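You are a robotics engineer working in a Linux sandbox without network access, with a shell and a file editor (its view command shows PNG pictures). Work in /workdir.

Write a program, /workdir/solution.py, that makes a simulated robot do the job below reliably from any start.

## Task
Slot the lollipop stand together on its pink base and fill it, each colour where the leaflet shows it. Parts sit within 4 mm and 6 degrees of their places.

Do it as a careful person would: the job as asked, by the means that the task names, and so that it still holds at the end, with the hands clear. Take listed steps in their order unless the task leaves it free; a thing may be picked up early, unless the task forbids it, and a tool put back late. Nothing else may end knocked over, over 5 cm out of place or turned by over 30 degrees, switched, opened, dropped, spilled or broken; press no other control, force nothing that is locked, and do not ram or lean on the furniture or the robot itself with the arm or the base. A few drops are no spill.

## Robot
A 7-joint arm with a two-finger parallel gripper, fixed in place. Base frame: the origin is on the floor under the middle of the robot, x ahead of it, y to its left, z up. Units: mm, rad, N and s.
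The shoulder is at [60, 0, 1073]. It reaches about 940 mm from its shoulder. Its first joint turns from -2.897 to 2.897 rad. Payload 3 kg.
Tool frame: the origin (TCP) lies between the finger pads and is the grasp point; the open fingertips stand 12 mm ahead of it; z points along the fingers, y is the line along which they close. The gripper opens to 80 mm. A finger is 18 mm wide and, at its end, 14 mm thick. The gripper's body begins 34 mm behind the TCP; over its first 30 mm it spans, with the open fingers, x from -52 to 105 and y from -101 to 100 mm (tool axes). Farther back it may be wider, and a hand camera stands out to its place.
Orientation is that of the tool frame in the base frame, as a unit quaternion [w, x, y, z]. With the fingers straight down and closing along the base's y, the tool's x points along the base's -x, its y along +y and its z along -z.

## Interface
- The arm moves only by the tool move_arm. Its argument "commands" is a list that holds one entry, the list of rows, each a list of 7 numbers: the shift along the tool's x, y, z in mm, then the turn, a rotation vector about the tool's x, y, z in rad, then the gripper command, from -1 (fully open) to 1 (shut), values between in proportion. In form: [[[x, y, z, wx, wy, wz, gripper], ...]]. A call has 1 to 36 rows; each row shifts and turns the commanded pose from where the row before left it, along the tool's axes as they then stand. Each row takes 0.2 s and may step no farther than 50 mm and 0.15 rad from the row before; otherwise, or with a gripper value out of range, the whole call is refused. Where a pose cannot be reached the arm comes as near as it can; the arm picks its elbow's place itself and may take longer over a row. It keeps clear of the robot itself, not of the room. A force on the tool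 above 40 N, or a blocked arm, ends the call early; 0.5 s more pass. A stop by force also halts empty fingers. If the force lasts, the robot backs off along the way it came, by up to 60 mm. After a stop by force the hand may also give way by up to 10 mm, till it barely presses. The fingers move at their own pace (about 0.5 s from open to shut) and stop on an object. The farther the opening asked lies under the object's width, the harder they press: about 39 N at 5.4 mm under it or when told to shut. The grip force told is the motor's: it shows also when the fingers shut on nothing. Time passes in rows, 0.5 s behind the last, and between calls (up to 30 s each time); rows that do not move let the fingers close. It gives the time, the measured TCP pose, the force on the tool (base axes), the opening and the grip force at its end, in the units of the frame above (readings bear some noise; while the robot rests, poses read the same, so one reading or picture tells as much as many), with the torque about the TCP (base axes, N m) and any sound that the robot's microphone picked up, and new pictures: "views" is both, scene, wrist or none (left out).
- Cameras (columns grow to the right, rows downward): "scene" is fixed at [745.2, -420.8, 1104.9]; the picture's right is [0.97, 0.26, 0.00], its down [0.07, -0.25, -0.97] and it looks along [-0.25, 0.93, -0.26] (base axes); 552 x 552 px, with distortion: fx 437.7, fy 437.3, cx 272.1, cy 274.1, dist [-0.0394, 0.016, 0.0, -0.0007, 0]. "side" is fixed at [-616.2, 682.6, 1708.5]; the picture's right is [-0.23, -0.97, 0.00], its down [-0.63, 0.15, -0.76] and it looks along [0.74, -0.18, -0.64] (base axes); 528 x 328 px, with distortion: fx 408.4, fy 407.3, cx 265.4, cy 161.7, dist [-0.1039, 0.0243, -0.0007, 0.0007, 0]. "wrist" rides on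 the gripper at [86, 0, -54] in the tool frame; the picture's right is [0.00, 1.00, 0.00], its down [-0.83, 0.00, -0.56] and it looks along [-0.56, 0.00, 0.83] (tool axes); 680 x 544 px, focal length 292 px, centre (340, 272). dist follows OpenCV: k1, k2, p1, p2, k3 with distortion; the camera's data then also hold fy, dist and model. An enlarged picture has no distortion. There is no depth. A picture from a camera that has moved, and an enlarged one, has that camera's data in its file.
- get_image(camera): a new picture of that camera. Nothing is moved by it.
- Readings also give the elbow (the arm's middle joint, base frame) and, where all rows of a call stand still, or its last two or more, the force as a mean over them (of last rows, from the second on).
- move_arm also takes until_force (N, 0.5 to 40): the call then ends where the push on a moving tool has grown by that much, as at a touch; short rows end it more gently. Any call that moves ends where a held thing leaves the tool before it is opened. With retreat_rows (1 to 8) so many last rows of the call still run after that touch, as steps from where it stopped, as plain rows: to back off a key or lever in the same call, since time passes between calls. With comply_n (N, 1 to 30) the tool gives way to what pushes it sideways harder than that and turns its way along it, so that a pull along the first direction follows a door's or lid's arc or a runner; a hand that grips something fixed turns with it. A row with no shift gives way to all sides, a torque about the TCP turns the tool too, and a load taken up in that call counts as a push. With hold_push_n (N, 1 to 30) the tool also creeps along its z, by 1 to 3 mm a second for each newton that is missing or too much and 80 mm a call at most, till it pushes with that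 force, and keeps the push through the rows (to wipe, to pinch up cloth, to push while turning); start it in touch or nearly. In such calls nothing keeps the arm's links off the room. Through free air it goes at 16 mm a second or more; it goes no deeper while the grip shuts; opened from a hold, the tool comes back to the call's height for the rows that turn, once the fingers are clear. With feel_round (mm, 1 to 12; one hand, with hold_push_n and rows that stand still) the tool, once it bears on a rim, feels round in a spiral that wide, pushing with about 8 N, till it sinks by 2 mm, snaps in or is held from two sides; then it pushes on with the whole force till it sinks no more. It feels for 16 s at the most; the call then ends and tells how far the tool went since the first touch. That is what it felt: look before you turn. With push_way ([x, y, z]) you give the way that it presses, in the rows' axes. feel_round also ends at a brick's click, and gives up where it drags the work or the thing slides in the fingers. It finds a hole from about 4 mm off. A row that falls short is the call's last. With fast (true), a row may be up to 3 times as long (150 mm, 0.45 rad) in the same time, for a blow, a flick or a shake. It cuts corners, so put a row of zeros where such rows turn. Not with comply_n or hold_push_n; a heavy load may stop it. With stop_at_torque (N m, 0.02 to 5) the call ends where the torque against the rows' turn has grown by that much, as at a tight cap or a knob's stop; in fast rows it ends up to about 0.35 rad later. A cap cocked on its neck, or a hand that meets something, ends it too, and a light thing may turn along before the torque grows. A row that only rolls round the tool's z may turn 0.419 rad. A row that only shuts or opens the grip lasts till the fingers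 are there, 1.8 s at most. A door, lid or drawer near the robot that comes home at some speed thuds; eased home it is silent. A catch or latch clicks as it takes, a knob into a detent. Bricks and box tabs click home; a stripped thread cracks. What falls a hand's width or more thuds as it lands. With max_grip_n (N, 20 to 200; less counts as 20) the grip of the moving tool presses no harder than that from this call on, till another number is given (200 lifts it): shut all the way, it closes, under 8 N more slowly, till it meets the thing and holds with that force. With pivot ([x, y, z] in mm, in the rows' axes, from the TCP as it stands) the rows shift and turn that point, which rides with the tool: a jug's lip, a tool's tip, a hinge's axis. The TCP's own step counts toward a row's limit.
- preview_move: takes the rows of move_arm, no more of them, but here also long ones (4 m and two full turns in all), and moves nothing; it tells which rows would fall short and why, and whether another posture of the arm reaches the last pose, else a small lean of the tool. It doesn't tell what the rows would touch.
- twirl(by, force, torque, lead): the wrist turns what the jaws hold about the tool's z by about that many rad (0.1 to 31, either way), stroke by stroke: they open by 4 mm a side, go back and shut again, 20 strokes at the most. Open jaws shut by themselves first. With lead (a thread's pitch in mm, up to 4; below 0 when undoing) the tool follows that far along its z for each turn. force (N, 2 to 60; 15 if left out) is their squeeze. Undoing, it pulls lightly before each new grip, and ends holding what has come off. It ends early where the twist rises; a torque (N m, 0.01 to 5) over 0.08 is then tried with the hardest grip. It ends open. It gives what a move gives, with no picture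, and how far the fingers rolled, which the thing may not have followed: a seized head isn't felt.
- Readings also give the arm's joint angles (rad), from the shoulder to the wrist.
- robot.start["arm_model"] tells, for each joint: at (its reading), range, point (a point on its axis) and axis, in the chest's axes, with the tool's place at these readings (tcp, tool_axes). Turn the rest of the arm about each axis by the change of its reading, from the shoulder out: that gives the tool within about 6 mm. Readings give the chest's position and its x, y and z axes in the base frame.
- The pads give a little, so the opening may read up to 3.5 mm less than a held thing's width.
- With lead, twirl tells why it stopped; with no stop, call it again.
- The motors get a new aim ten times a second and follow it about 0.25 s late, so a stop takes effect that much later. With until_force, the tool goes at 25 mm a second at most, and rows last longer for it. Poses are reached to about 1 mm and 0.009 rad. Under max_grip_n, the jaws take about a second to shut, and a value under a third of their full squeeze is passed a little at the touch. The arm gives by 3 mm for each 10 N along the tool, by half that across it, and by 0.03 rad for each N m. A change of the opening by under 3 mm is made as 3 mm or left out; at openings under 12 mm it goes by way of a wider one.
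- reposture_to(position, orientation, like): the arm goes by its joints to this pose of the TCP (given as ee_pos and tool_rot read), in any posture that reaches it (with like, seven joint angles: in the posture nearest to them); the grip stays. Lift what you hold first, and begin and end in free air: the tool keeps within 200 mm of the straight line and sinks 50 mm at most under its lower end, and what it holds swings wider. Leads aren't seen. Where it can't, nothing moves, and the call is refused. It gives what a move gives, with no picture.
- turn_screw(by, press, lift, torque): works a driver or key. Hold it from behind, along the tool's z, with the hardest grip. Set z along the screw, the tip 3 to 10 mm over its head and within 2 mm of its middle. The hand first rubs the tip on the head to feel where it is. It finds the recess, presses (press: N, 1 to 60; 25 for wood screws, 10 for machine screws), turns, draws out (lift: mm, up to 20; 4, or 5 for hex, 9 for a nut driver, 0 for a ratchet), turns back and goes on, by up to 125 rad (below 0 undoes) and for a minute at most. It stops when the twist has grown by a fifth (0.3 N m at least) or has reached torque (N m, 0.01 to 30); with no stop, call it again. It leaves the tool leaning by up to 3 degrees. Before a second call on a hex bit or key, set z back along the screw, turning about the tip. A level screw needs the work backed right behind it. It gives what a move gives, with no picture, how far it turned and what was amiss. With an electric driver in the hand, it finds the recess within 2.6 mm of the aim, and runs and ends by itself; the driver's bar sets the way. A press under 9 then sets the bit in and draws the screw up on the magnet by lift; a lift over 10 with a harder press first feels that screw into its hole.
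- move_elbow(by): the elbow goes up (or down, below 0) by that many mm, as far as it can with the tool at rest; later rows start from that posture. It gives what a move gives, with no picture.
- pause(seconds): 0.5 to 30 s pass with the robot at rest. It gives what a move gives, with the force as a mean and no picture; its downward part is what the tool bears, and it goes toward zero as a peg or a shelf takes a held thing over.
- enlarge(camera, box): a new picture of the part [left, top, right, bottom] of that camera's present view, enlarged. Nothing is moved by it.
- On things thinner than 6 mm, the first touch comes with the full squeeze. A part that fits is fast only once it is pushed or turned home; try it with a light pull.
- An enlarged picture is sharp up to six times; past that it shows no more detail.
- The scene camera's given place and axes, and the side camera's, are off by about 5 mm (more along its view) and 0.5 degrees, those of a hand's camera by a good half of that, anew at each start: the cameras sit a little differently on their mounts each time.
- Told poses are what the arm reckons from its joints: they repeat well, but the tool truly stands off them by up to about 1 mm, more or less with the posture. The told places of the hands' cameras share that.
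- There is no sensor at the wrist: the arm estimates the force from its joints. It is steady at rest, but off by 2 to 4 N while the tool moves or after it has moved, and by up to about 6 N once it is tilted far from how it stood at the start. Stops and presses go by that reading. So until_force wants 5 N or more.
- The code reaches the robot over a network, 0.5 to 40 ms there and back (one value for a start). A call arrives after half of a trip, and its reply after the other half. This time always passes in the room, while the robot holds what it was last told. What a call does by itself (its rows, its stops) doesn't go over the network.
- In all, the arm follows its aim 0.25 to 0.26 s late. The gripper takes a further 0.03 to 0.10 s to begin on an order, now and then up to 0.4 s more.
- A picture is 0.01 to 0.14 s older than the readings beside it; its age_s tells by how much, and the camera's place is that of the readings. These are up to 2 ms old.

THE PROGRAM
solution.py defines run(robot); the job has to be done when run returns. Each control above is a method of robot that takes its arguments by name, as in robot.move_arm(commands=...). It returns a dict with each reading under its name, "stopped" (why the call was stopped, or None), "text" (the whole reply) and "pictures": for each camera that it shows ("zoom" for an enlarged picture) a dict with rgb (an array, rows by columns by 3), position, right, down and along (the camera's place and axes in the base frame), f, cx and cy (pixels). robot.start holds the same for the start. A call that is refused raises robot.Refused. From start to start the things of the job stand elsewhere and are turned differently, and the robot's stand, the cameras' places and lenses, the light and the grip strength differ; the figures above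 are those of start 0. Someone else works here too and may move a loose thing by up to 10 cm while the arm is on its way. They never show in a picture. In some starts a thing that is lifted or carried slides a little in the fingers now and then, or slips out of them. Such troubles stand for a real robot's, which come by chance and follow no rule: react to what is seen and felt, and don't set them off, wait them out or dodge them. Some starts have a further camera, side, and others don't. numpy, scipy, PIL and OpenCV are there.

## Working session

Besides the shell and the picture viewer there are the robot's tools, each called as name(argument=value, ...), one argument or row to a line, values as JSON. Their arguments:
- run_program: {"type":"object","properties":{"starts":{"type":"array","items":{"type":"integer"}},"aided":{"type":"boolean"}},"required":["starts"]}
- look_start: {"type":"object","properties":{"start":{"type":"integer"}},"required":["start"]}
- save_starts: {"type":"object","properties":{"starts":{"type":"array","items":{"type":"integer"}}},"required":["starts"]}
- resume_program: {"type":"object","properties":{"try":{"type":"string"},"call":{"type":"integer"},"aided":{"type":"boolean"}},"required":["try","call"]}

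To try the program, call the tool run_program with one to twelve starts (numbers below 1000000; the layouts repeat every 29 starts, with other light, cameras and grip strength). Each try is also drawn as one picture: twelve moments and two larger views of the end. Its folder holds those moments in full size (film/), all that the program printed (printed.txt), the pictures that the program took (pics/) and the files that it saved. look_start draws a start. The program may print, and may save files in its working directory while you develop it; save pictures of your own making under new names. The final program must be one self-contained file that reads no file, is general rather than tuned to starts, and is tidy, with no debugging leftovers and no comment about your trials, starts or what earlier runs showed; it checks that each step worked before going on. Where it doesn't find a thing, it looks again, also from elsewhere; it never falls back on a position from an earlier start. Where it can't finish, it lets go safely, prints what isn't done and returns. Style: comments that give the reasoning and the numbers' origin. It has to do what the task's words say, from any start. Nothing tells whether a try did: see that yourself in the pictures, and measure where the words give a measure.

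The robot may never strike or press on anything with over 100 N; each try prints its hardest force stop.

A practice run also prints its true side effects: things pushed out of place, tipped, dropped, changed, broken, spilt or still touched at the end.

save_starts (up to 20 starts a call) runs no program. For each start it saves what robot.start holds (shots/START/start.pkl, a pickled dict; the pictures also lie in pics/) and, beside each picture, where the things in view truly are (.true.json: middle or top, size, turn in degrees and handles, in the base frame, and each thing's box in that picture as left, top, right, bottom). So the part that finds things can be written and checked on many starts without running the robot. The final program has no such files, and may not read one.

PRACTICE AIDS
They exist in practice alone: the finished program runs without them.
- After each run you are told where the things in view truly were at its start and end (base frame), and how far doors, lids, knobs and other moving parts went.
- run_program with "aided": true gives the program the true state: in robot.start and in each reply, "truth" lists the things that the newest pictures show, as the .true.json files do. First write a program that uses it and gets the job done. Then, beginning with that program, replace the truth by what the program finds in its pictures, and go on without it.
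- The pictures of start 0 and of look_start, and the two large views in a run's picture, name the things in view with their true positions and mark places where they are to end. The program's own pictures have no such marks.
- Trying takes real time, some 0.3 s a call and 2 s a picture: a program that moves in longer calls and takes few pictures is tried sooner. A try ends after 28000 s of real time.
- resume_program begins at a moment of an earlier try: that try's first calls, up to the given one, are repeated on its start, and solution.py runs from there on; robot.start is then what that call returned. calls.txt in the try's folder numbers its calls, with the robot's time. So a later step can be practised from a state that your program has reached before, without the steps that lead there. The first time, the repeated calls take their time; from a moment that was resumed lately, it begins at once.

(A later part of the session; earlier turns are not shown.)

```bash
cd /workdir && cat src/i_job.py
```

```text
# ---------------------------------------------------------------------------------------------------------------------
# The job
# ---------------------------------------------------------------------------------------------------------------------

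TOUCH = 9.0  # N; the force reading is off by up to 4 N on the move
AWKWARD = 4.5  # a dearer grip than this is so cramped that the thing is better laid elsewhere first
PATIENCE = 30  # steps without a further place being filled


class Job:
    def __init__(self, robot):
        self.arm, self.scene, self.stand = Arm(robot), Scene(), None
        self.held, self.hold = None, None  # the thing in the hand and its pose in the tool frame
        self.sag = 0  # how much lower than that it may hang
        self.pick, self.origin = None, None  # how and from what pose it was taken
        self.to_blame = []  # the posture to blame if something now goes wrong
        self.trouble = None  # the last Retry, until things have been looked at again
        self.unseen = []  # the places that the last inspection could not judge
        self.way_is_clear = self.approved = False

    def planner(self, but=(), also=()):
        things = [thing for thing in (*self.scene.things, *also) if thing not in (*but, self.held)]
        return Planner(self.arm.kinematics, self.scene, things)

    @property
    def base(self):
        return self.scene.all(BASE)[0]

    def loose(self, shape):
        return [thing for thing in self.scene.all(shape) if thing not in self.stand.things]

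    def lost(self, thing, why):
        """Forgets a thing whose place is no longer known, and gives the Retry that has it looked for."""
        self.scene.things.remove(thing)
        return Retry(f"the {thing.shape.name} {why}")

    # Moving ----------------------------------------------------------------------------------------------------------

    def check_hold(self):
        if self.held:
            self.held.pose = self.arm.tool @ self.hold
            if self.arm.opening < 0.4 * self.pick.width:
                thing, self.held = self.held, None
                raise self.lost(thing, "has slipped out")

    def move(self, goal, **options):
        self.arm.move(goal, **options)
        self.check_hold()

    def travel(self, posture):
        balls = hand_balls(round(self.arm.opening))
        if self.held:
            load = self.held.shape.balls
            sagging = inv(self.arm.tool) @ raised(self.held.pose, -self.sag)
            balls = np.vstack([balls, np.c_[carry(sagging, load[:, :3]), load[:, 3]]])
        self.to_blame, planner = [posture], self.planner()
        for leg in planner.route(self.arm.posture, posture, balls, bool(self.held)):
            self.arm.swing_through(leg)
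            if not self.arm.stopped and (self.arm.short or np.abs(self.arm.posture - leg[-1]).max() > 0.35):
                self.arm.reposture(leg[-1], planner.headroom(self.arm.posture, leg[-1], balls))
            self.check_hold()
            if self.arm.short:
                raise Retry("the arm was stopped on its way")

    # Looking ---------------------------------------------------------------------------------------------------------

    def look_down(self, point, yaw=0, tilt=0.1):
        """A list of one view of a point, or of none. It is taken from over shoulder height, above all on a table."""
        shoulder, planner = self.arm.kinematics.shoulder, self.planner()
        out = (point - shoulder) * [1, 1, 0]
        for radius in np.arange(np.clip(norm(out), 520, 850), 400, -40):
            tool = (shift(shoulder + radius * unit(out) + 30 * Z) @ turn((heading(out) + yaw * DEG) * Z)
                    @ shift((330 * tilt - 150) * X) @ turn(tilt * Y) @ DOWN)  # the point is then in mid picture
            reach = planner.for_arm(planner.for_hand(backed(tool, -STAND_OFF), 66, 0))
            if reach.cost < AWKWARD:
                with contextlib.suppress(NoWay):
                    self.travel(reach.empty)
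                    self.to_blame = []
                    return [self.arm.look()]
        return []

    def look_round(self, point):
        """Views of a point from the left, from above and from the right."""
        return self.look_down(point, -80, 0.2) + self.look_down(point, 0, 0.5) + self.look_down(point, 80, 0.2)

    def beside(self, point, degrees, radius=600):
        """A point at a handy distance from the shoulder, that much further round it."""
        shoulder = self.arm.kinematics.shoulder
        return shoulder + radius * level(heading(point - shoulder) + degrees * DEG)

    def find_base(self):
        """Looks round for the base, first where the room camera sees pink. Learns the camera's place and the table."""
        overview, first = View(self.arm.picture("scene"), Camera()), self.arm.tool[:3, 3]
        for _, middle, _ in blobs(overview, "pink", 7)[:1]:
            first = overview.at_height(middle, self.arm.kinematics.shoulder[2] - 300)  # at about a table's height
        for aside in (0, 30, -30, 60, -60, 90, -90, 120, -120):
            for eye, direction in base_rays(self.look_down(self.beside(first, aside))):
                middle = eye + 400 * direction / max(-direction[2], 0.3)
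                self.arm.balance_white()  # again, since the fingers take on some of the colour of what is under them
                views = [view for aside in (-50, -25, 0, 25) for view in self.look_down(self.beside(middle, aside))]
                views += self.look_round(middle)
                rays = base_rays(views)
                middle = meeting_point(rays) if len(rays) > 1 else middle
                for top in Plan(views, middle, 200, middle[2]).matches(["pink"], rectangle(236, 156),
                                                                       rectangle(276, 196))[:1]:
                    base = Thing(BASE, raised(top, -BASE_HEIGHT))
                    for _ in range(2):
                        fit = calibrate(self.arm.camera, base, views)
                        base.pose = fit.pose
                    if fit.good:
                        self.scene.things, self.scene.table_height = [base], base.pose[2, 3]
                        self.scene.table_outline = Plan(views, middle, 900, base.pose[2, 3]).table_outline()
                        return views
                    self.arm.camera.offset = np.eye(4)
        raise Stuck("the pink base was not found")

    def complete_scene(self, views):
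        """Finds what is not known yet, looking from further places for as long as something is missing."""
        self.scene.find_missing(views)
        for aside, radius in ((-25, 700), (20, 700), (-50, 600), (0, 500), (45, 600), (0, 850)):
            if not self.scene.missing():
                break
            views = views[-3:] + self.look_round(self.beside(self.base.middle, aside, radius))
            self.scene.find_missing(views)

    def survey(self):
        self.arm.set_fingers(80)
        self.arm.balance_white()
        views = self.find_base()
        self.complete_scene(views)
        for leaflet in self.scene.all(LEAFLET):
            rows = read_leaflet(leaflet, views) or read_leaflet(leaflet, self.look_round(carry(leaflet.pose, 150 * X)))
            if rows:
                self.choose_front(rows)
                self.stand = Stand(self.base, rows)
                return
        raise Stuck("the leaflet could not be read")

    def choose_front(self, rows):
        """The base is the same both ways round. The stand faces the arm or the lollipops, unless it is cramped so."""
        sweets = [thing.middle for thing in self.scene.things if isinstance(thing.shape, Lollipop)]
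        front = unit(self.arm.kinematics.shoulder - self.base.middle)
        front += sum(0.1 * unit(sweet - self.base.middle) for sweet in sweets)
        parts = [thing for thing in self.scene.things if isinstance(thing.shape, Part)]

        def cost(pose):
            stand = Stand(Thing(BASE, pose), rows)
            return 2.5 * (pose[:3, 1] @ front > 0) + max(
                self.planner(parts, stand.coming(place)).ease_of(place.shape, stand.due(place))
                for place in stand.places if isinstance(place.shape, Lollipop))

        self.base.pose = min(alike_poses(BASE, self.base.pose), key=cost)

    def look_again(self):
        """Forgets whatever is no longer where it was, and finds it anew."""
        self.arm.set_fingers(80)
        views = self.trouble.views + self.look_round(self.arm.tool[:3, 3])
        if not self.stand.fit(views, self.scene):
            views += self.look_round(self.base.middle)
            self.stand.find(views, self.scene)
        for thing in [thing for thing in self.scene.things if thing not in self.stand.things]:
            fit = fit_things([thing], views, 2, 0.02, boxes_of(self.scene.things, [thing]))
            if self.scene.gone(thing, thing.pose, views) or (fit.samples > 60 and not fit.good):
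                self.scene.things.remove(thing)
            elif fit.support > 0.7 and apart(fit.pose, thing.pose)[0] > 5:  # more than such far views err by
                thing.pose = fit.pose
        for place in self.stand.empty()[:1]:  # a part that slipped out may have fallen into its place
            if place.shape.name in self.scene.missing():
                place.thing = Thing(place.shape, self.stand.due(place))
                if (self.stand.sits(place, views, self.scene)
                        and self.stand.sits(place, self.look_round(self.base.middle), self.scene)):
                    self.scene.things.append(place.thing)
                else:
                    place.thing = None
        self.complete_scene(views)
        self.trouble, self.way_is_clear = None, False

    def fit_stand(self, views):
        if not self.stand.fit(views, self.scene):
            raise Retry("the stand is not where it was")

    def fit_held(self, view, just_taken=False):
        """Measures the thing's pose in the hand, if it is seen. It can slide and pivot along the pads, not across."""
        shape, tool, screens = self.held.shape, self.arm.tool, boxes_of(self.scene.things, [self.held])
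        by_ball = self.pick.width == BALL_WIDTH  # a ball turns every way, but cannot go far and still be held
        turns, views = np.array([0.04] * 3 if by_ball else [0.01, 0.03, 0.01]), [view]

        def fit_from(pose, doubt):
            along = 2 * (min(doubt, 0.75) if by_ball else doubt)
            deeper = 0.1 * along if shape is CARD and view in views else along  # edge on, it shows little of its depth
            return fit_things([Thing(shape, pose)], views, (along, 1, deeper), turns * doubt, screens, tool)

        fit = fit_from(self.held.pose, 1 if just_taken else 0.15)
        if fit.support < 0.7 and shape is CARD:
            corner = min(carry(self.held.pose, shape.balls[:, :3]), key=lambda point: view.project(point)[1])
            views = self.arm.look_closely(view, [corner, tool[:3, 3]])
            fit = fit_from(self.held.pose, 0.5)
        if fit.support < 0.7 and not (by_ball and self.hold[0, 2] > 0.3):  # a stick that points away shows too little
            down = unit(carry(turn(-turn_of(tool)), -Z) * [1, 0, 1])
            slides, pivots, twists = (((0, 5), range(-54, 55, 18), (0, -14, 14)) if by_ball
                                      else (range(0, 41, 4), range(-30, 31, 3), (0,)))
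            guesses = np.array([tool @ shift(slide * down) @ turn(pivot * DEG * Y) @ turn(twist * DEG * Z) @ self.hold
                                for slide in slides for pivot in pivots for twist in twists])
            if not by_ball:
                filled = colour_share(views, carry_each(guesses, shape.inside), shape.colour, [])
                guesses = [*guesses[len(pivots) // 2::len(pivots)], *guesses[np.argsort(-filled)[:24:2]]]
            fits = [fit_from(self.held.pose, 1)] + [fit_from(fit_from(pose, 3).pose, 1) for pose in guesses]
            least = max(0.7, fit.support + 0.15) if fit.good else 0.55  # hiding edges must not pass for seeing them
            fit = max((other for other in fits if other.good and other.support > least and other.seen > fit.seen + 5),
                      key=lambda other: other.support + other.closeness, default=fit)
        if fit.good and by_ball:  # how far off its tip is has to be told from sizes, so a pixel's error counts
            views = self.arm.look_closely(view, carry(fit.pose, [BALL_RADIUS * Z, -STICK_END * Z]))
            fit = max(fit_from(fit.pose, 0.5), fit, key=lambda other: other.good and other.support > 0.55)
        if fit.good:
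            self.held.pose, self.hold = fit.pose, inv(tool) @ fit.pose
        seen = fit.good or fit.share > 0.6  # most of its edges, though not all that a measurement needs
        self.sag = shape.sag if seen else 60
        return seen

    # Taking and leaving ----------------------------------------------------------------------------------------------

    def approach(self, thing, reach):
        self.arm.set_fingers(reach.gap)
        self.travel(reach.empty)
        tool = reach.tool
        for distance in (20, 0):  # it may be moved at any time, so it is looked at before each leg
            view = self.arm.look()
            fit = self.scene.locate(thing, [view], (2.5, 2.5, 0.7), (0.015, 0.015, 0.04))
            if fit.support < 0.7:
                fit = max(fit, self.scene.locate(thing, [view], 4, 0.08), key=lambda fit: fit.closeness * fit.good)
            change = fit.pose @ inv(thing.pose)
            seen = fit.good and (fit.support > 0.85 or not self.scene.gone(thing, fit.pose, [view]))
            thing.pose = fit.pose if seen else thing.pose
            if not seen or apart(change @ tool, tool)[0] > 7:  # farther than the room that a grip is planned with
                self.move(backed(tool))
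                raise Retry(f"the {thing.shape.name} is not where it was", view)
            tool = shift(carry(change, tool[:3, 3])) @ turn(turn_of(change) * Z) @ shift(-tool[:3, 3]) @ tool
            self.move(backed(tool, distance), step=5, until_force=TOUCH)
            if apart(self.arm.tool, backed(tool, distance))[0] > 4:
                self.move(backed(tool))
                raise Retry(f"something is in the way to the {thing.shape.name}")

    def take(self, thing, pick):
        self.approach(thing, pick)
        self.arm.set_fingers(0)
        if abs(self.arm.opening - pick.width) > min(4, 0.6 * pick.width):
            self.arm.set_fingers(pick.gap)
            self.move(backed(self.arm.aim))
            raise Retry(f"the fingers missed the {thing.shape.name}")
        self.held, self.hold, self.pick, self.origin = thing, inv(self.arm.tool) @ thing.pose, pick, thing.pose
        self.move(raised(self.arm.aim, pick.rise), step=8)
        gripped = inv(self.hold)[:3, 3]
        self.fit_held(self.arm.look(), just_taken=True)
        if norm(carry(self.hold, gripped)) > (4 if thing.shape is CARD else 9):
            self.leave_at(self.origin @ inv(self.hold), pick.gap)
< truncated lines 256-269 >
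...very(shape, self.hold, self.pick.width, goals, self.arm.posture)
            if drop.cost >= IMPOSSIBLE:
                break
            self.travel(drop.laden)
            view = self.arm.look()
            self.fit_held(view)
            if norm(carry(self.hold, shape.feet) - feet, axis=1).max() < 8:
                return drop, view
        return None, None

    def leave_at(self, tool, gap):
        """Goes down towards a pose of the hand until the held thing is borne, and lets go."""
        self.move(raised(tool, max(0, self.arm.tool[2, 3] - tool[2, 3])))
        self.move(raised(tool, -30), step=2.5, until_force=TOUCH)
        self.move(raised(self.arm.tool, 0.3))  # takes the strain off it
        self.release(gap)

    def put_down(self, *spots):
        """Sets the held thing down: at a given spot if that can be done, else at a free one or where it came from."""
        thing = self.held
        free = () if thing.shape in (SIDE, CARD) else itertools.islice(self.planner().free_spots(thing), 40)
        for spot in itertools.chain(spots, (spot for _, spot in free), [self.origin]):
            drop, _ = self.bring_over(spot)
            if drop:
                return self.leave_at(nearest_alike(thing.shape, spot, thing.pose) @ inv(self.hold), drop.gap)
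        self.travel(self.pick.laden)
        self.leave_at(self.pick.tool, self.pick.gap)
        raise self.lost(thing, "has turned in the fingers")

    # Slotting in -----------------------------------------------------------------------------------------------------

    def misfit(self, goal):
        """How far each foot of the held thing is from its place."""
        return carry(self.held.pose, self.held.shape.feet) - carry(goal, self.held.shape.feet)

    def goal_of(self, place):
        return nearest_alike(place.shape, self.stand.opening(place), self.held.pose)

    def sight(self):
        """Measures the held thing and the stand in one picture, so that the camera's errors cancel."""
        view = self.arm.look()
        if not self.fit_held(view):
            raise Retry(f"the {self.held.shape.name} is not seen in the hand")
        if self.held.shape is not SIDE:  # a side this low hides its slot, so the measurement from higher up stands
            self.fit_stand([view])

    def hover(self, place, aside):
        """Brings the feet just over their place. The hand turns only in steps of half a degree, so that comes first."""
        lift = shift(aside * np.cross(Z, self.arm.tool[:3, 1]) + (place.shape.entry + 4) * Z)
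        for _ in range(3):
            self.move(lift @ self.goal_of(place) @ inv(self.hold), step=8)
            self.sight()
            above = lift @ self.goal_of(place)
            uneven = np.ptp(self.misfit(above), axis=0).max()
            if uneven < 1.5 and np.all(np.less(apart(self.held.pose, above), (5, 1.5 * DEG))):
                break
        for _ in range(3):
            off = self.misfit(above).mean(0)
            if np.all(np.abs(off) < [0.55, 0.55, 1.5]):
                break
            self.move(shift(-off) @ self.arm.aim, step=5)

    def lower(self, place):
        """Goes down until something is felt, and tells how high over its place each foot then is."""
        self.move(raised(self.arm.aim, -self.misfit(self.goal_of(place))[:, 2].mean() - 6), step=2, until_force=TOUCH)
        self.sight()
        return self.misfit(self.goal_of(place))[:, 2]

    def seat(self, place):
        drop, view = self.bring_over(self.stand.due(place))
        if not drop:
            raise Retry(f"the grip does not suit the {place.name}")
        self.fit_stand([view])
        for aside in (0, 1, -1, 2, -2):  # along the line of sight, where a picture tells least
            self.hover(place, aside * place.shape.play)
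            heights = self.lower(place)
            if -4 < heights.max() < place.shape.home:
                break
            self.move(raised(self.arm.aim, place.shape.entry + 4 - heights.min()))
        else:
            self.move(raised(self.arm.aim, drop.rise - place.shape.entry))
            raise Retry(f"the {place.name} does not go in")
        tool = raised(self.arm.tool, 0.3)
        if isinstance(place.shape, Lollipop):  # it is leant back by most of its play, so as not to topple at random
            pivot = shift((self.held.pose @ FULCRUM)[:3, 3])
            leaning = (self.base.pose @ turn(-3.2 * DEG * X))[:3, 2]
            tool = pivot @ swing(self.held.pose[:3, 2], leaning) @ inv(pivot) @ tool
        self.move(tool, step=2)
        place.thing = self.held
        self.release(drop.gap)
        place.thing.pose = nearest_alike(place.shape, place.thing.pose, self.stand.due(place))
        self.check_seat(place)

    def check_seat(self, place):
        views = [self.arm.look()]
        if not (self.stand.fit(views, self.scene) and self.stand.sits(place, views, self.scene)):
            self.inspect()

    def straighten_lollipop(self, place):
        """Rolls a lollipop along its row to the middle of its hole, between fingers that close to just its width."""
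        planner, along, lean = self.planner([place.thing]), self.base.pose[:3, 0], self.stand.lean(place)
        tools = tools_round(place.thing.pose[:3, 3] - lean[0] / 2 * along, heading(along), range(0, 61, 12))
        reach = cheapest(planner.for_arm(planner.for_hand(backed(tool, BALL_AHEAD), BALL_WIDTH + abs(lean[0]), 0,
                                                          10 - 10 * abs(tool[:3, 1] @ along)), self.arm.posture)
                         for tool in tools if abs(tool[:3, 1] @ along) > 0.85)[0]
        if reach.cost >= IMPOSSIBLE:
            return
        self.arm.set_fingers(reach.gap)
        self.travel(reach.empty)
        self.fit_stand([self.arm.look()])
        self.move(reach.tool, step=5, until_force=TOUCH)
        lean[0] *= -0.15  # a little past the middle, since the tip stays behind in its corner
        ball = self.stand.opening(place)[:3, 3] + self.base.pose[:3, :2] @ lean
        self.move(self.arm.aim @ shift(carry(inv(self.arm.tool), ball) * Y), step=2)
        self.arm.set_fingers(2 * BALL_RADIUS + 0.3)
        self.arm.set_fingers(reach.gap - 4)
        self.move(backed(reach.tool), step=8)
        self.check_seat(place)

    def straighten_side(self, place):
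        """Stands a side up between the fingers. They stop 2 mm short of it, since letting go of a grip can tip it."""
        due, planner, reaches = self.stand.due(place), self.planner(), []
        for angle, roll, lean in itertools.product((0, 180), range(-30, 31, 15), range(-48, 49, 16)):
            slant = np.sin(abs(roll) * DEG)  # a far side is reached only with the fingers slanting across it
            pads = (due @ shift(POST_X, 0, SIDE_HEIGHT - 11 - 12 * slant) @ turn(angle * DEG * Z) @ DOWN
                    @ turn(roll * DEG * X) @ turn(lean * DEG * Y))
            reach = planner.for_hand(backed(pads, 3), 30 + 50 * slant, 0, (lean / 30) ** 2 + 6 * slant)
            reaches.append(planner.for_arm(reach, self.arm.posture))
        reach = cheapest(reaches)[0]
        if reach.cost >= IMPOSSIBLE:
            return
        self.arm.set_fingers(reach.gap)
        self.travel(reach.empty)
        self.move(reach.tool, step=5, until_force=TOUCH)
        x, y, z = np.abs(due[:3, 1] @ reach.tool[:3, :3])
        self.arm.set_fingers((10 + 18 * (x + z)) / y)  # leaves 10 mm between the nearest corners of the 18 mm pads
        self.arm.robot.pause(seconds=1)
        self.arm.set_fingers(reach.gap)
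        self.move(backed(reach.tool))
        self.fit_stand([self.arm.look()])

    def straighten_frame(self, place):
        """Once the card joins the sides, they lean as one. The shut fingers push the card's end back to its place."""
        card = self.stand.due(self.stand.card)
        out = card[:3, 0] * np.sign(place.thing.pose[:3, 2] @ card[:3, 0])
        corner, planner = carry(card, CARD_HEIGHT * Z) + 108 * out, self.planner()
        reaches = []
        for angle, roll, lean in itertools.product((0, 180), range(-45, 46, 15), range(0, 46, 15)):
            face = shift(corner + 25 * out) @ turn(heading(out) * Z) @ turn(lean * DEG * Y) @ turn(roll * DEG * X)
            tool = face @ shift(9 * X) @ turn(angle * DEG * Z) @ DOWN  # 25 mm out is twice as far as the card can lean
            reaches.append(planner.for_arm(planner.for_hand(tool, 0, 0, (roll / 30) ** 2 + (lean / 30) ** 2),
                                           self.arm.posture))
        reach = cheapest(reaches)[0]
        if reach.cost < IMPOSSIBLE:
            self.arm.set_fingers(0)
            self.travel(reach.empty)
            for tool in (reach.tool, shift(-24 * out) @ reach.tool, reach.tool):
                self.move(tool, step=2.5, until_force=TOUCH)
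            self.move(backed(reach.tool))
            self.inspect()

    # The steps -------------------------------------------------------------------------------------------------------

    def push_out(self, thing):
        """Slides a lollipop away from what keeps the fingers off it, if that can be done."""
        reach, stroke = self.planner([thing]).pushing(thing)
        if reach.cost < IMPOSSIBLE:
            self.approach(thing, reach)
            self.move(shift(stroke) @ self.arm.aim, step=4, until_force=TOUCH)
            self.move(shift(-3 * unit(stroke)) @ self.arm.aim)
            self.move(backed(self.arm.aim))
            raise self.lost(thing, "had to be pushed into the open")

    def lay_elsewhere(self, thing, place):
        """Lays a thing where it can be taken when its place's turn has come. False if no way to do so is found."""
        planner = self.planner([thing])
        picks = cheapest(map(planner.for_arm, planner.picks(thing, grips_to_shift(thing))))[:12] or [Reach()]
        if picks[0].cost > AWKWARD + 1 and isinstance(thing.shape, Lollipop):
            self.push_out(thing)
        pick, spot = planner.shifting(thing, picks, self.stand.due(place),
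                                      self.planner([thing], self.stand.coming(place)))
        if spot is not None:
            self.take(thing, pick)
            self.put_down(spot)
        return spot is not None

    def clear_the_way(self):
        """Goes through the job in thought. What the growing stand would put out of reach is laid elsewhere now."""
        used = []
        for place in self.stand.empty():
            goal, coming = self.stand.due(place), self.stand.coming(place)
            costs = {thing: self.planner([thing, *used], coming).fitting(thing, goal).cost
                     for thing in self.loose(place.shape) if thing not in used}
            for thing in sorted(costs, key=costs.get)[:1]:
                used.append(thing)
                if costs[thing] > AWKWARD:
                    self.lay_elsewhere(thing, place)
        self.way_is_clear = True

    def fill(self, place):
        picks = {thing: self.planner([thing]).fitting(thing, self.stand.due(place))
                 for thing in self.loose(place.shape)}
        if not picks and place.searches_left:
            place.searches_left -= 1
            raise Retry(f"no {place.shape.name} is to be seen")
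        thing = min(picks, key=lambda thing: picks[thing].cost, default=None)
        if picks and picks[thing].cost < IMPOSSIBLE:
            self.take(thing, picks[thing])
            self.seat(place)
        elif not any(self.lay_elsewhere(thing, place) for thing in picks):
            self.stand.put_off(place, f"the {place.shape.name} cannot be {'reached' if picks else 'found'}")

    def inspect(self):
        """Looks at the stand from all round. A part that bears others sits right if they do."""
        self.arm.set_fingers(80)
        views = self.look_round(self.base.middle)
        self.fit_stand(views)
        filled, self.unseen = [place for place in self.stand.places if place.thing], []
        for place in [place for place in filled if not any(place in other.bearers for other in filled)]:
            sits = self.stand.sits(place, views, self.scene)
            if sits is None:  # from further in front, the card hides less
                in_front = place.thing.middle - 80 * self.base.pose[:3, 1]
                sits = self.stand.sits(place, views + self.look_round(in_front), self.scene)
            if sits is None:
                self.unseen.append(place)
            elif not sits:
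                place.thing = None
                raise Retry(f"the {place.name} does not sit right", *views)

    def step(self):
        if self.held:
            self.put_down()
        elif not self.stand:
            self.survey()
        elif self.trouble:
            self.look_again()
        elif self.stand.to_straighten():
            place = self.stand.to_straighten()[0]
            place.nudges_left -= 1
            if place.shape is not SIDE:
                self.straighten_lollipop(place)
            elif self.stand.card.thing:
                self.straighten_frame(place)
            else:
                self.straighten_side(place)
        elif not self.way_is_clear:
            self.clear_the_way()
        elif self.stand.empty():
            self.fill(self.stand.empty()[0])
        else:
            self.inspect()
            self.approved = not self.stand.to_straighten()

    def do(self):
        fewest, steps = np.inf, 0
        while not self.approved:
            try:
                self.step()
            except Retry as trouble:
                print("Trying again:", trouble)
                self.trouble = trouble
                self.arm.kinematics.failed += self.to_blame
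            steps += 1
            if self.stand and len(self.stand.empty()) < fewest:
                fewest, steps, self.arm.kinematics.failed = len(self.stand.empty()), 0, []
            if steps > PATIENCE:
                raise Stuck("the same step keeps failing")

    def let_go(self):
        """Sets down what is held, by touch where it is if there is no better way, and takes the hand clear."""
        with contextlib.suppress(Retry, Stuck):
            if self.held:
                self.put_down()
        with contextlib.suppress(Retry):
            if self.held:
                lowest = carry(self.held.pose, self.held.shape.balls[:, :3])[:, 2].min()
                self.move(raised(self.arm.aim, self.scene.table_height - lowest), step=5, until_force=TOUCH)
                self.release(self.pick.gap)


def run(robot):
    job = Job(robot)
    try:
        job.do()
    except (Stuck, robot.Refused) as trouble:
        job.let_go()
        print("Not finished:", trouble)
    for place in job.stand.places if job.stand else ():
        if not place.thing:
            print(f"The {place.name} is not in place.")
        elif place in job.unseen:
            print(f"The {place.name} could not be checked.")
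        elif job.stand.leans(place):
            print(f"The {place.name} may lean too far.")
```

```bash
cd /workdir && cat src/g_planning.py
```

```text
# ---------------------------------------------------------------------------------------------------------------------
# Planning grips and routes
# ---------------------------------------------------------------------------------------------------------------------

IMPOSSIBLE = 1000.0
STAND_OFF = 60.0  # the hand comes in and leaves along its fingers by this much
BALL_WIDTH, BALL_AHEAD = 26.0, 4.5  # a ball sinks into the pads' grooves; held this far out, the tips clear the table
ARM_FOOT, MAST = box(-130, 150, -100, 100, 0, 1000), box(-175, -160, 165, 180, 0, 1600)  # as the room cameras show them


def crowding(room, least, ample):
    """A cost that grows as the room shrinks from ample to least."""
    return np.where(room < least, IMPOSSIBLE, 3 * np.clip((ample - room) / (ample - least), 0, 1) ** 2)


def raised(pose, height):
    return shift(height * Z) @ pose


def backed(tool, distance=STAND_OFF):
    return tool @ shift(-distance * Z)


def spread_over(poses, balls):
    """Centres (poses, balls, 3) and radii of balls that ride with each of the poses."""
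    return carry_each(poses, balls[:, :3]), balls[:, 3]


def tools_round(point, azimuth, tilts):
    """Tool poses at a point, from all sides, with the fingers closing along a level line."""
    return [shift(point) @ turn((azimuth + aside * DEG) * Z) @ turn(tilt * DEG * Y) @ DOWN
            for aside in range(0, 360, 15) for tilt in tilts]


def keeps_off(tool, thing):
    """Whether the hand's body is clear of the thing that its fingers hold."""
    return room_round(*spread_over([tool], HAND_BALLS), thing.boxes)[0] > 4


def grips_to_fit(thing):
    """Cost, tool pose and width of each grip in which the hand camera sees what has to be slotted in."""
    if isinstance(thing.shape, Lollipop):
        # By the ball, the stick slanting towards the camera: its tip is then seen, and the hand keeps off the card.
        stick = -thing.pose[:3, 2]
        for tool in tools_round(thing.pose[:3, 3], heading(stick), range(-54, 55, 9)):
            x, y, z = stick @ tool[:3, :3]
            slant = np.arctan2(x, z) / DEG
            if abs(y) < 0.55 and 30 < slant < 58:
                yield ((slant - 45) / 14) ** 2 + (y / 0.45) ** 2, backed(tool, BALL_AHEAD), BALL_WIDTH
        return
    if thing.shape is SIDE:  # by the two edges of its post, so that the camera faces the panel
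        spots = [(cost, shift(POST_X, 0, SIDE_HEIGHT - depth) @ turn(s * np.pi / 2 * Z))
                 for s in (1, -1) for cost, depth in ((0, 26), (0.5, 17))]
        width, leans = POST_WIDTH, (0, 12, 24, 36, -12, -24)
    else:  # from above and off the middle, so that the camera looks down past the near end
        width, heights, offsets = ((RAIL_WIDTH, (15, 18), (28, 5, 50)) if thing.shape is RAIL
                                   else (CARD_THICKNESS, (CARD_HEIGHT - 26, CARD_HEIGHT - 14), (40, 60)))
        spots = [(abs(x - offsets[0]) / 30 + 0.5 * (z > heights[0]), turn(angle * Z) @ shift(-x, 0, z))
                 for x in offsets for z in heights for angle in (0, np.pi)]
        leans = (0, 12, 24, -12, -24)
    for (cost, spot), lean in itertools.product(spots, leans):
        tool = thing.pose @ spot @ DOWN @ turn(-lean * DEG * Y)
        if keeps_off(tool, thing):
            yield cost + (lean / 30) ** 2, tool, width


def grips_to_shift(thing):
    """As above, for merely laying a thing elsewhere. Any grip on a rail will do, and any that keeps off a lollipop's
    frill. Panels have none, since they cannot stand on the table."""
    if thing.shape is RAIL:
        upright = rolled(thing.pose, -quarters_over(thing))
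        width, height = (RAIL_HEIGHT, 20) if quarters_over(thing) % 2 else (RAIL_WIDTH, 16)
        for x, angle, lean in itertools.product(range(-96, 97, 24), (0, np.pi), range(-48, 49, 12)):
            tool = upright @ shift(x, 0, height) @ turn(angle * Z) @ DOWN @ turn(lean * DEG * Y)
            if keeps_off(tool, thing):
                yield abs(x) / 50 + (lean / 30) ** 2, tool, width
    if not isinstance(thing.shape, Lollipop):
        return
    stick, fingers = -thing.pose[:3, 2], finger_boxes(BALL_WIDTH) + finger_boxes(BALL_WIDTH + 14)
    frill = np.array([[*FRILL_RADIUS * level(angle)[:2], -STICK_START, 0] for angle in np.arange(0, 360, 30) * DEG]
                     + [[0, 0, -down, STICK_RADIUS] for down in range(24, 50, 3)])
    for tool in tools_round(thing.pose[:3, 3], heading(stick), range(-48, 49, 12)):
        sideways, steepness = abs(stick @ tool[:3, 1]), -tool[2, 2]
        if sideways < 0.05:
            yield 4 + 6 * (1 - steepness), shift((STICK_START + 12) * stick) @ backed(tool, 6), 2 * STICK_RADIUS
        away = -unit(stick - (stick @ tool[:3, 1]) * tool[:3, 1])
        for aside in (0, 2, 4):  # a slanting grip holds the ball nearer to the pads' edge, and past 45 degrees poorly
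            grip = shift(aside * away) @ backed(tool, BALL_AHEAD)
            if room_round(*spread_over([inv(grip) @ thing.pose], frill), fingers)[0] > 0 and keeps_off(grip, thing):
                yield 2 * sideways + 4 * (sideways > 0.75) + 3 * (1 - steepness) + aside / 2, grip, BALL_WIDTH
                break


def tools_to_push(thing, way):
    """Cost and pose of the shut fingers behind a lollipop's ball: down by the table, or just over the frill. Up there
    they also press it down and can jam it, so that is a last resort."""
    frame = shift(thing.pose[:3, 3]) @ turn(heading(way) * Z)
    stances = [(roll, pitch, -7) for roll in (0, -20, 20) for pitch in (0, -20, 20)] + [(0, 0, 5.5), (0, 20, 5.5)]
    for (roll, pitch, height), quarter, aside in itertools.product(stances, range(4), (0, -3, 3)):
        attitude = turn(DEG * (roll * X + pitch * Y)) @ turn(quarter * np.pi / 2 * Z) @ DOWN
        ahead, _, below = np.abs(attitude[:3, :2]) @ [9, 14]  # how far the tips' corners stand out from their middle
        tool = frame @ shift(-BALL_RADIUS - 5 - ahead, aside, height + below) @ backed(attitude, 12)
        if room_round(*spread_over([tool, backed(tool, 20)], hand_balls(0)), thing.boxes).min() > 0.5:
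            yield (abs(roll) + abs(pitch)) / 30 + abs(aside) / 6 + 0.3 * (quarter % 2) + 6 * (height > 0), tool


def tools_to_roll(thing, way):
    """Cost and pose of the shut fingers' tips on top of a lollipop's ball. 2 mm too low, they press with about 7 N."""
    frame = shift(thing.pose[:3, 3] + (BALL_RADIUS - 2) * Z) @ turn(heading(way) * Z)
    for quarter, overhang in itertools.product(range(4), (13, 9, 5)):  # of the tips behind the ball's middle
        ahead = (9, 14)[quarter % 2] - overhang
        yield 1 - overhang / 13, frame @ shift(ahead * X) @ turn(quarter * np.pi / 2 * Z) @ backed(DOWN, 12)


def alike_poses(shape, pose):
    """The poses in which a shape fills the same room."""
    count = 24 if isinstance(shape, Lollipop) else 1 if shape is SIDE else 2
    return [pose @ turn(2 * np.pi * k / count * Z) for k in range(count)]


def nearest_alike(shape, pose, near):
    if isinstance(shape, Lollipop):
        return shift(pose[:3, 3]) @ swing(near[:3, 2], pose[:3, 2]) @ shift(-near[:3, 3]) @ near
    return min(alike_poses(shape, pose), key=lambda alike: apart(alike, near)[1])


class Reach(typing.NamedTuple):
    """How the hand takes or leaves a thing."""
    cost: float = IMPOSSIBLE
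    tool: np.ndarray = None
    width: float = 0.0  # of the thing between the pads
    gap: float = 0.0  # of the open fingers
    rise: float = 0.0  # that lifts the thing clear of all else
    empty: np.ndarray = None  # posture from which the empty hand moves in
    laden: np.ndarray = None  # posture with the thing lifted


def cheapest(reaches):
    return sorted(reaches, key=lambda reach: reach.cost)


class Planner:
    """Plans over the scene's table, among the given things."""

    def __init__(self, kinematics, scene, things):
        self.kinematics, self.scene, self.things = kinematics, scene, things
        self.boxes, self.floor = [ARM_FOOT, MAST] + boxes_of(things), scene.table_height

    def room(self, centres, radii):
        return np.minimum(room_round(centres, radii, self.boxes), (centres[..., 2] - radii).min(1) - self.floor)

    def rise_for(self, shape, pose):
        rises = np.arange(40, 141, 10)
        rooms = self.room(*spread_over([raised(pose, rise) for rise in rises], shape.balls))
        return rises[np.argmax(rooms >= min(20, rooms.max()))] + shape.sag

    def for_hand(self, tool, width, rise, cost=0.0):
        """Weighs a pose of the hand alone. Its tips may come close to the table, whose height is known well."""
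        way = [backed(tool, distance) for distance in (0, 12, 25, 40, STAND_OFF)]
        way += [raised(tool, height) for height in np.linspace(0, rise, 5)[1:]]
        cost += crowding(self.room(*spread_over(way, HAND_BALLS)).min(), 4, 16)
        reaches = [Reach()]
        for gap, risk in ((round(width + 14), 0), (round(width + 7), 1)) if cost < IMPOSSIBLE else ():
            fingers = room_round(*spread_over(way, hand_balls(gap)[len(HAND_BALLS):]), self.boxes).min()
            tips = min(pose[2, 3] - np.abs(pose[2, :3]) @ half for pose, half, _ in moved(tool, finger_boxes(gap)))
            risk += crowding(fingers, 0.5, 7) + crowding(tips - self.floor, -1, 1.5)
            reaches.append(Reach(cost + risk, tool, width, gap, rise))
            if risk < 1:
                break
        return cheapest(reaches)[0]

    def for_arm(self, reach, near=None):
        """Adds the best posture of the arm, if need be one near a given posture, and its cost."""
        postures = self.kinematics.postures(reach.tool) if reach.cost < IMPOSSIBLE else []
        if len(postures):
            balls = self.kinematics.arm_balls(postures)[1:]
            costs = self.kinematics.strain(postures) + crowding(self.room(*balls), 8, 45)
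            costs += crowding(room_round(*balls, [MAST], within=110), 60, 110)  # the elbow nears it as the hand rises
            if near is not None:  # swinging the wrist over makes for a long carry
                costs += 0.3 * np.abs(postures[:, 4] - near[4])
            for index in np.argsort(costs)[:12:4]:
                empty, laden = (self.kinematics.follow(postures[index], end)
                                for end in (backed(reach.tool), raised(reach.tool, reach.rise)))
                if costs[index] < IMPOSSIBLE and empty is not None and laden is not None:
                    return reach._replace(cost=reach.cost + costs[index], empty=empty, laden=laden)
        return Reach()

    def delivery(self, shape, hold, width, goals, posture, bound=IMPOSSIBLE):
        """The best way to leave a thing at one of alike goals, given its pose in the tool frame."""
        best, rise = Reach(), self.rise_for(shape, goals[0])
        for reach in cheapest(self.for_hand(goal @ inv(hold), width, rise) for goal in goals):
            if reach.cost < min(best.cost, bound):
                best = cheapest([best, self.for_arm(reach, posture)])[0]
        return best

    def picks(self, thing, grips):
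        """The grips for which the hand has room. A thing that lies under another is taken only if need be."""
        lifted = spread_over([raised(thing.pose, height) for height in (3, 6, 10, 15)], thing.shape.balls)
        covered = room_round(*lifted, boxes_of(t for t in self.things if isinstance(t.shape, Part))).min() < -1.5
        rise = self.rise_for(thing.shape, thing.pose)
        return cheapest(self.for_hand(tool, width, rise, cost + 3 * covered) for cost, tool, width in grips)

    def transfer(self, thing, picks, goals, bound=IMPOSSIBLE):
        """The best of the picks for bringing the thing to a goal, with the cost of the whole."""
        best = Reach()
        for pick in picks:
            pick = self.for_arm(pick) if pick.cost < bound else pick
            if pick.cost < bound:
                hold = inv(pick.tool) @ thing.pose
                drop = self.delivery(thing.shape, hold, pick.width, goals, pick.laden, bound - pick.cost)
                total = pick.cost + drop.cost
                if total < bound:
                    best, bound = pick._replace(cost=total), total - 0.3  # a smaller gain is not worth the search
        return best

    def ease_of(self, shape, goal):
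        """The cost of leaving a lollipop at a goal, from the best of some usual grips."""
        holds = {aside: inv(backed(DOWN @ turn(aside * DEG * X) @ turn(-42 * DEG * Y), BALL_AHEAD))
                 for aside in (0, -22, 22)}
        return min(abs(aside) / 22 + self.delivery(shape, hold, BALL_WIDTH, alike_poses(shape, goal), None).cost
                   for aside, hold in holds.items())

    def fitting(self, thing, goal):
        return self.transfer(thing, self.picks(thing, grips_to_fit(thing)), alike_poses(thing.shape, goal))

    def free_spots(self, thing):
        """Cost and pose of unlike ways for the thing to lie on the table in easy reach, roomy and near ones first."""
        flat = shift(*-thing.pose[:2, 3], 0) @ (on_end if quarters_over(thing) else lying)(thing, self.floor)
        foot = self.kinematics.shoulder * [1, 1, 0]
        spots = [shift(foot + radius * level(azimuth * DEG)) @ turn(yaw * DEG * Z) @ flat
                 for radius in range(380, 760, 45) for azimuth in range(-150, 150, 5) for yaw in range(0, 360, 45)]
        spots = np.array([spot for spot in spots if self.scene.from_edge(spot[:3, 3]) > 55
                          and min(map(self.scene.from_edge, carry(spot, thing.shape.feet))) > 45])
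        rooms = room_round(*spread_over(spots, thing.shape.balls), self.boxes)
        costs = crowding(rooms, 15, 55) + norm(spots[:, :3, 3] - thing.pose[:3, 3], axis=1) / 300
        while costs.min() < IMPOSSIBLE:
            best = np.argmin(costs)
            yield costs[best], spots[best]
            unlike = np.abs(spots - spots[best])
            costs[(unlike[:, :3, :3].max((1, 2)) < 0.1) & (unlike[:, :3, 3].max(1) < 80)] = IMPOSSIBLE

    def strokes(self, thing):
        """Cost, the hand's vector and its stances for each push or roll that leaves a lollipop's ball with more room
        for a finger. Rolled sideways, the ball goes half as far as the hand, until it comes out from under the tips."""
        ways = [(level(angle * DEG), 160, 1, tools_to_push) for angle in range(0, 360, 5)]
        ways += [(s * unit(np.cross(Z, thing.pose[:3, 2])), 20, 2, tools_to_roll) for s in (1, -1)]
        for way, limit, gearing, stances in ways:
            lengths = np.arange(0, limit, 5)
            centres, radii = spread_over([shift(length * way) @ thing.pose for length in lengths], thing.shape.balls)
            rooms = room_round(centres, radii, self.boxes)
            inside = np.array([self.scene.from_edge(ball) for ball in centres[:, 0]])
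            passable = np.logical_and.accumulate((rooms > min(rooms[0], 0) - 1) & (inside >= min(inside[0], 50)))
            gained = np.where(passable, np.minimum(room_round(centres[:, :1], radii[:1], self.boxes), 28), -99)
            if gained.max() > gained[0] + 6:
                length = lengths[np.argmax(gained)]
                yield length / 50 + (28 - gained.max()) / 4, (gearing * length + 5) * way, stances(thing, way)

    def pushing(self, thing):
        """The reach and the stroke by which the shut fingers best get a lollipop out into the open."""
        best = Reach(), None
        for effort, stroke, stances in sorted(self.strokes(thing), key=lambda entry: entry[0]):
            for cost, tool in stances if effort + 1 < best[0].cost else ():
                if self.room(*spread_over([tool, shift(stroke) @ tool], hand_balls(0))).min() < 1:
                    continue
                way = [shift(share * stroke) @ backed(tool, distance)
                       for share in np.linspace(0, 1, 12) for distance in (0, 25, STAND_OFF)]
                cost += effort + crowding(room_round(*spread_over(way, hand_balls(0)), self.boxes).min(), 1, 8)
                if cost + 1 < best[0].cost and self.for_arm(Reach(0, shift(stroke) @ tool)).cost < AWKWARD:
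                    best = min(best, (self.for_arm(Reach(cost, tool)), stroke), key=lambda push: push[0].cost)
        return best

    def shifting(self, thing, picks, goal, later):
        """The pick and the spot for laying a thing where the later planner can best take it for its goal."""
        least, best = IMPOSSIBLE, (Reach(), None)
        for cost, spot in itertools.islice(later.free_spots(thing), 60):
            if picks[0].cost + cost + 2.5 > least:  # leaving it and taking it again cost that much at best
                break
            cost += min(later.fitting(Thing(thing.shape, spot), goal).cost, 8)  # at worst it is shifted once more
            pick = self.transfer(thing, picks, alike_poses(RAIL, spot) if thing.shape is RAIL else [spot], least - cost)
            if pick.cost + cost < least:
                least, best = pick.cost + cost, (pick, spot)
        return best

    def rooms_in(self, postures, balls):
        """The room round arm, hand and load in each of the postures."""
        tools, centres, radii = self.kinematics.arm_balls(postures)
        return np.minimum(self.room(*spread_over(tools, balls)), self.room(centres, radii))

    def rooms_along(self, postures, balls):
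        """The same at every 10 mm or so of moves from each posture to the next."""
        ends = spread_over(self.kinematics.forward(postures)[0], balls)[0]
        counts = 2 + norm(np.diff(ends, axis=0), axis=2).max(1) // 10
        moves = [np.linspace(a, b, int(count)) for a, b, count in zip(postures, postures[1:], counts)]
        return self.rooms_in(np.vstack(moves), balls)

    def headroom(self, start, goal, balls):
        """How much higher the hand has to be for a change of posture, which swings it out and back. The wider that
        swing, the less sure is its path, since the robot then picks one of its own."""
        centres, radii = spread_over(self.kinematics.forward(np.linspace(start, goal, 11))[0], balls)
        width = norm(centres[5] - (centres[0] + centres[10]) / 2, axis=1).max()
        return next((rise for rise in range(0, 200, 20) if self.room(centres + rise * Z, radii).min() > width / 2), 200)

    def skyline(self, postures, points, balls):
        """The least heights at which to pass over a row of points in about these postures, rising only once."""
        levels = np.arange(points[:, 2].min(), points[:, 2].max() + 200, 20)
        bent = self.kinematics.bend_to(np.repeat(postures, len(levels), 0),
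                                       np.array([[x, y, z] for x, y, _ in points for z in levels]))
        blocked = self.rooms_in(bent, balls).reshape(len(points), -1) < 22
        needs = np.r_[points[0, 2], np.where(blocked, levels + 20, levels[0]).max(1), points[-1, 2]]
        return np.minimum(np.maximum.accumulate(needs)[2:], np.maximum.accumulate(needs[::-1])[:1:-1])

    def route(self, start, goal, balls, laden):
        """Legs, each of postures, from start to goal: straight up, round the shoulder as low as is clear, and down."""
        bend_to, shoulder = self.kinematics.bend_to, self.kinematics.shoulder
        ends = self.kinematics.forward([start, goal])[0][:, :3, 3]
        count = 2 + int(max(np.abs(goal - start).max() / 0.4, laden * norm(ends[1] - ends[0]) / 40))
        radii, azimuths, even = (np.linspace(*pair, count) for pair in (
            norm((ends - shoulder)[:, :2], axis=1), heading((ends - shoulder).T), ends[:, 2]))
        track = shoulder[:2] + np.c_[radii * np.cos(azimuths), radii * np.sin(azimuths)]
        profiles = [even] + [np.full(count, even.max() + rise) for rise in (0, 30, 60, 90, 130, 180, 240)]
        if laden:  # a load is high only where it has to be, so that it would not fall far
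            lowest = self.skyline(np.linspace(start, goal, count), np.c_[track, even], balls)
            profiles[:0] = [lowest, lowest + 20, lowest + 40]
        cramped = [max(0, 25 - self.rooms_along([end, end], balls)[0]) for end in (start, goal)]
        best_room, best = 6, None
        for heights in profiles:
            points = np.c_[track, heights]
            up, down = ([posture, *bend_to(np.tile(posture, (4, 1)), np.linspace(end, point, 5)[1:])]
                        for posture, end, point in zip((start, goal), ends, points[[0, -1]]))
            across = bend_to(np.linspace(up[-1], down[-1], count), points)
            room = min(self.rooms_along(leg, balls).min() + excused
                       for leg, excused in zip((up, down, across), (*cramped, 0)))
            if room > best_room:
                best_room, best = room, [up, *(across[k:k + 3] for k in range(0, count - 1, 2)), down[::-1]]
            if room > 18:
                break
        if best is None:
            raise NoWay("there is no clear way")
        return [leg[1:] for leg in best if norm(leg[-1] - leg[0]) > 0.002]
```

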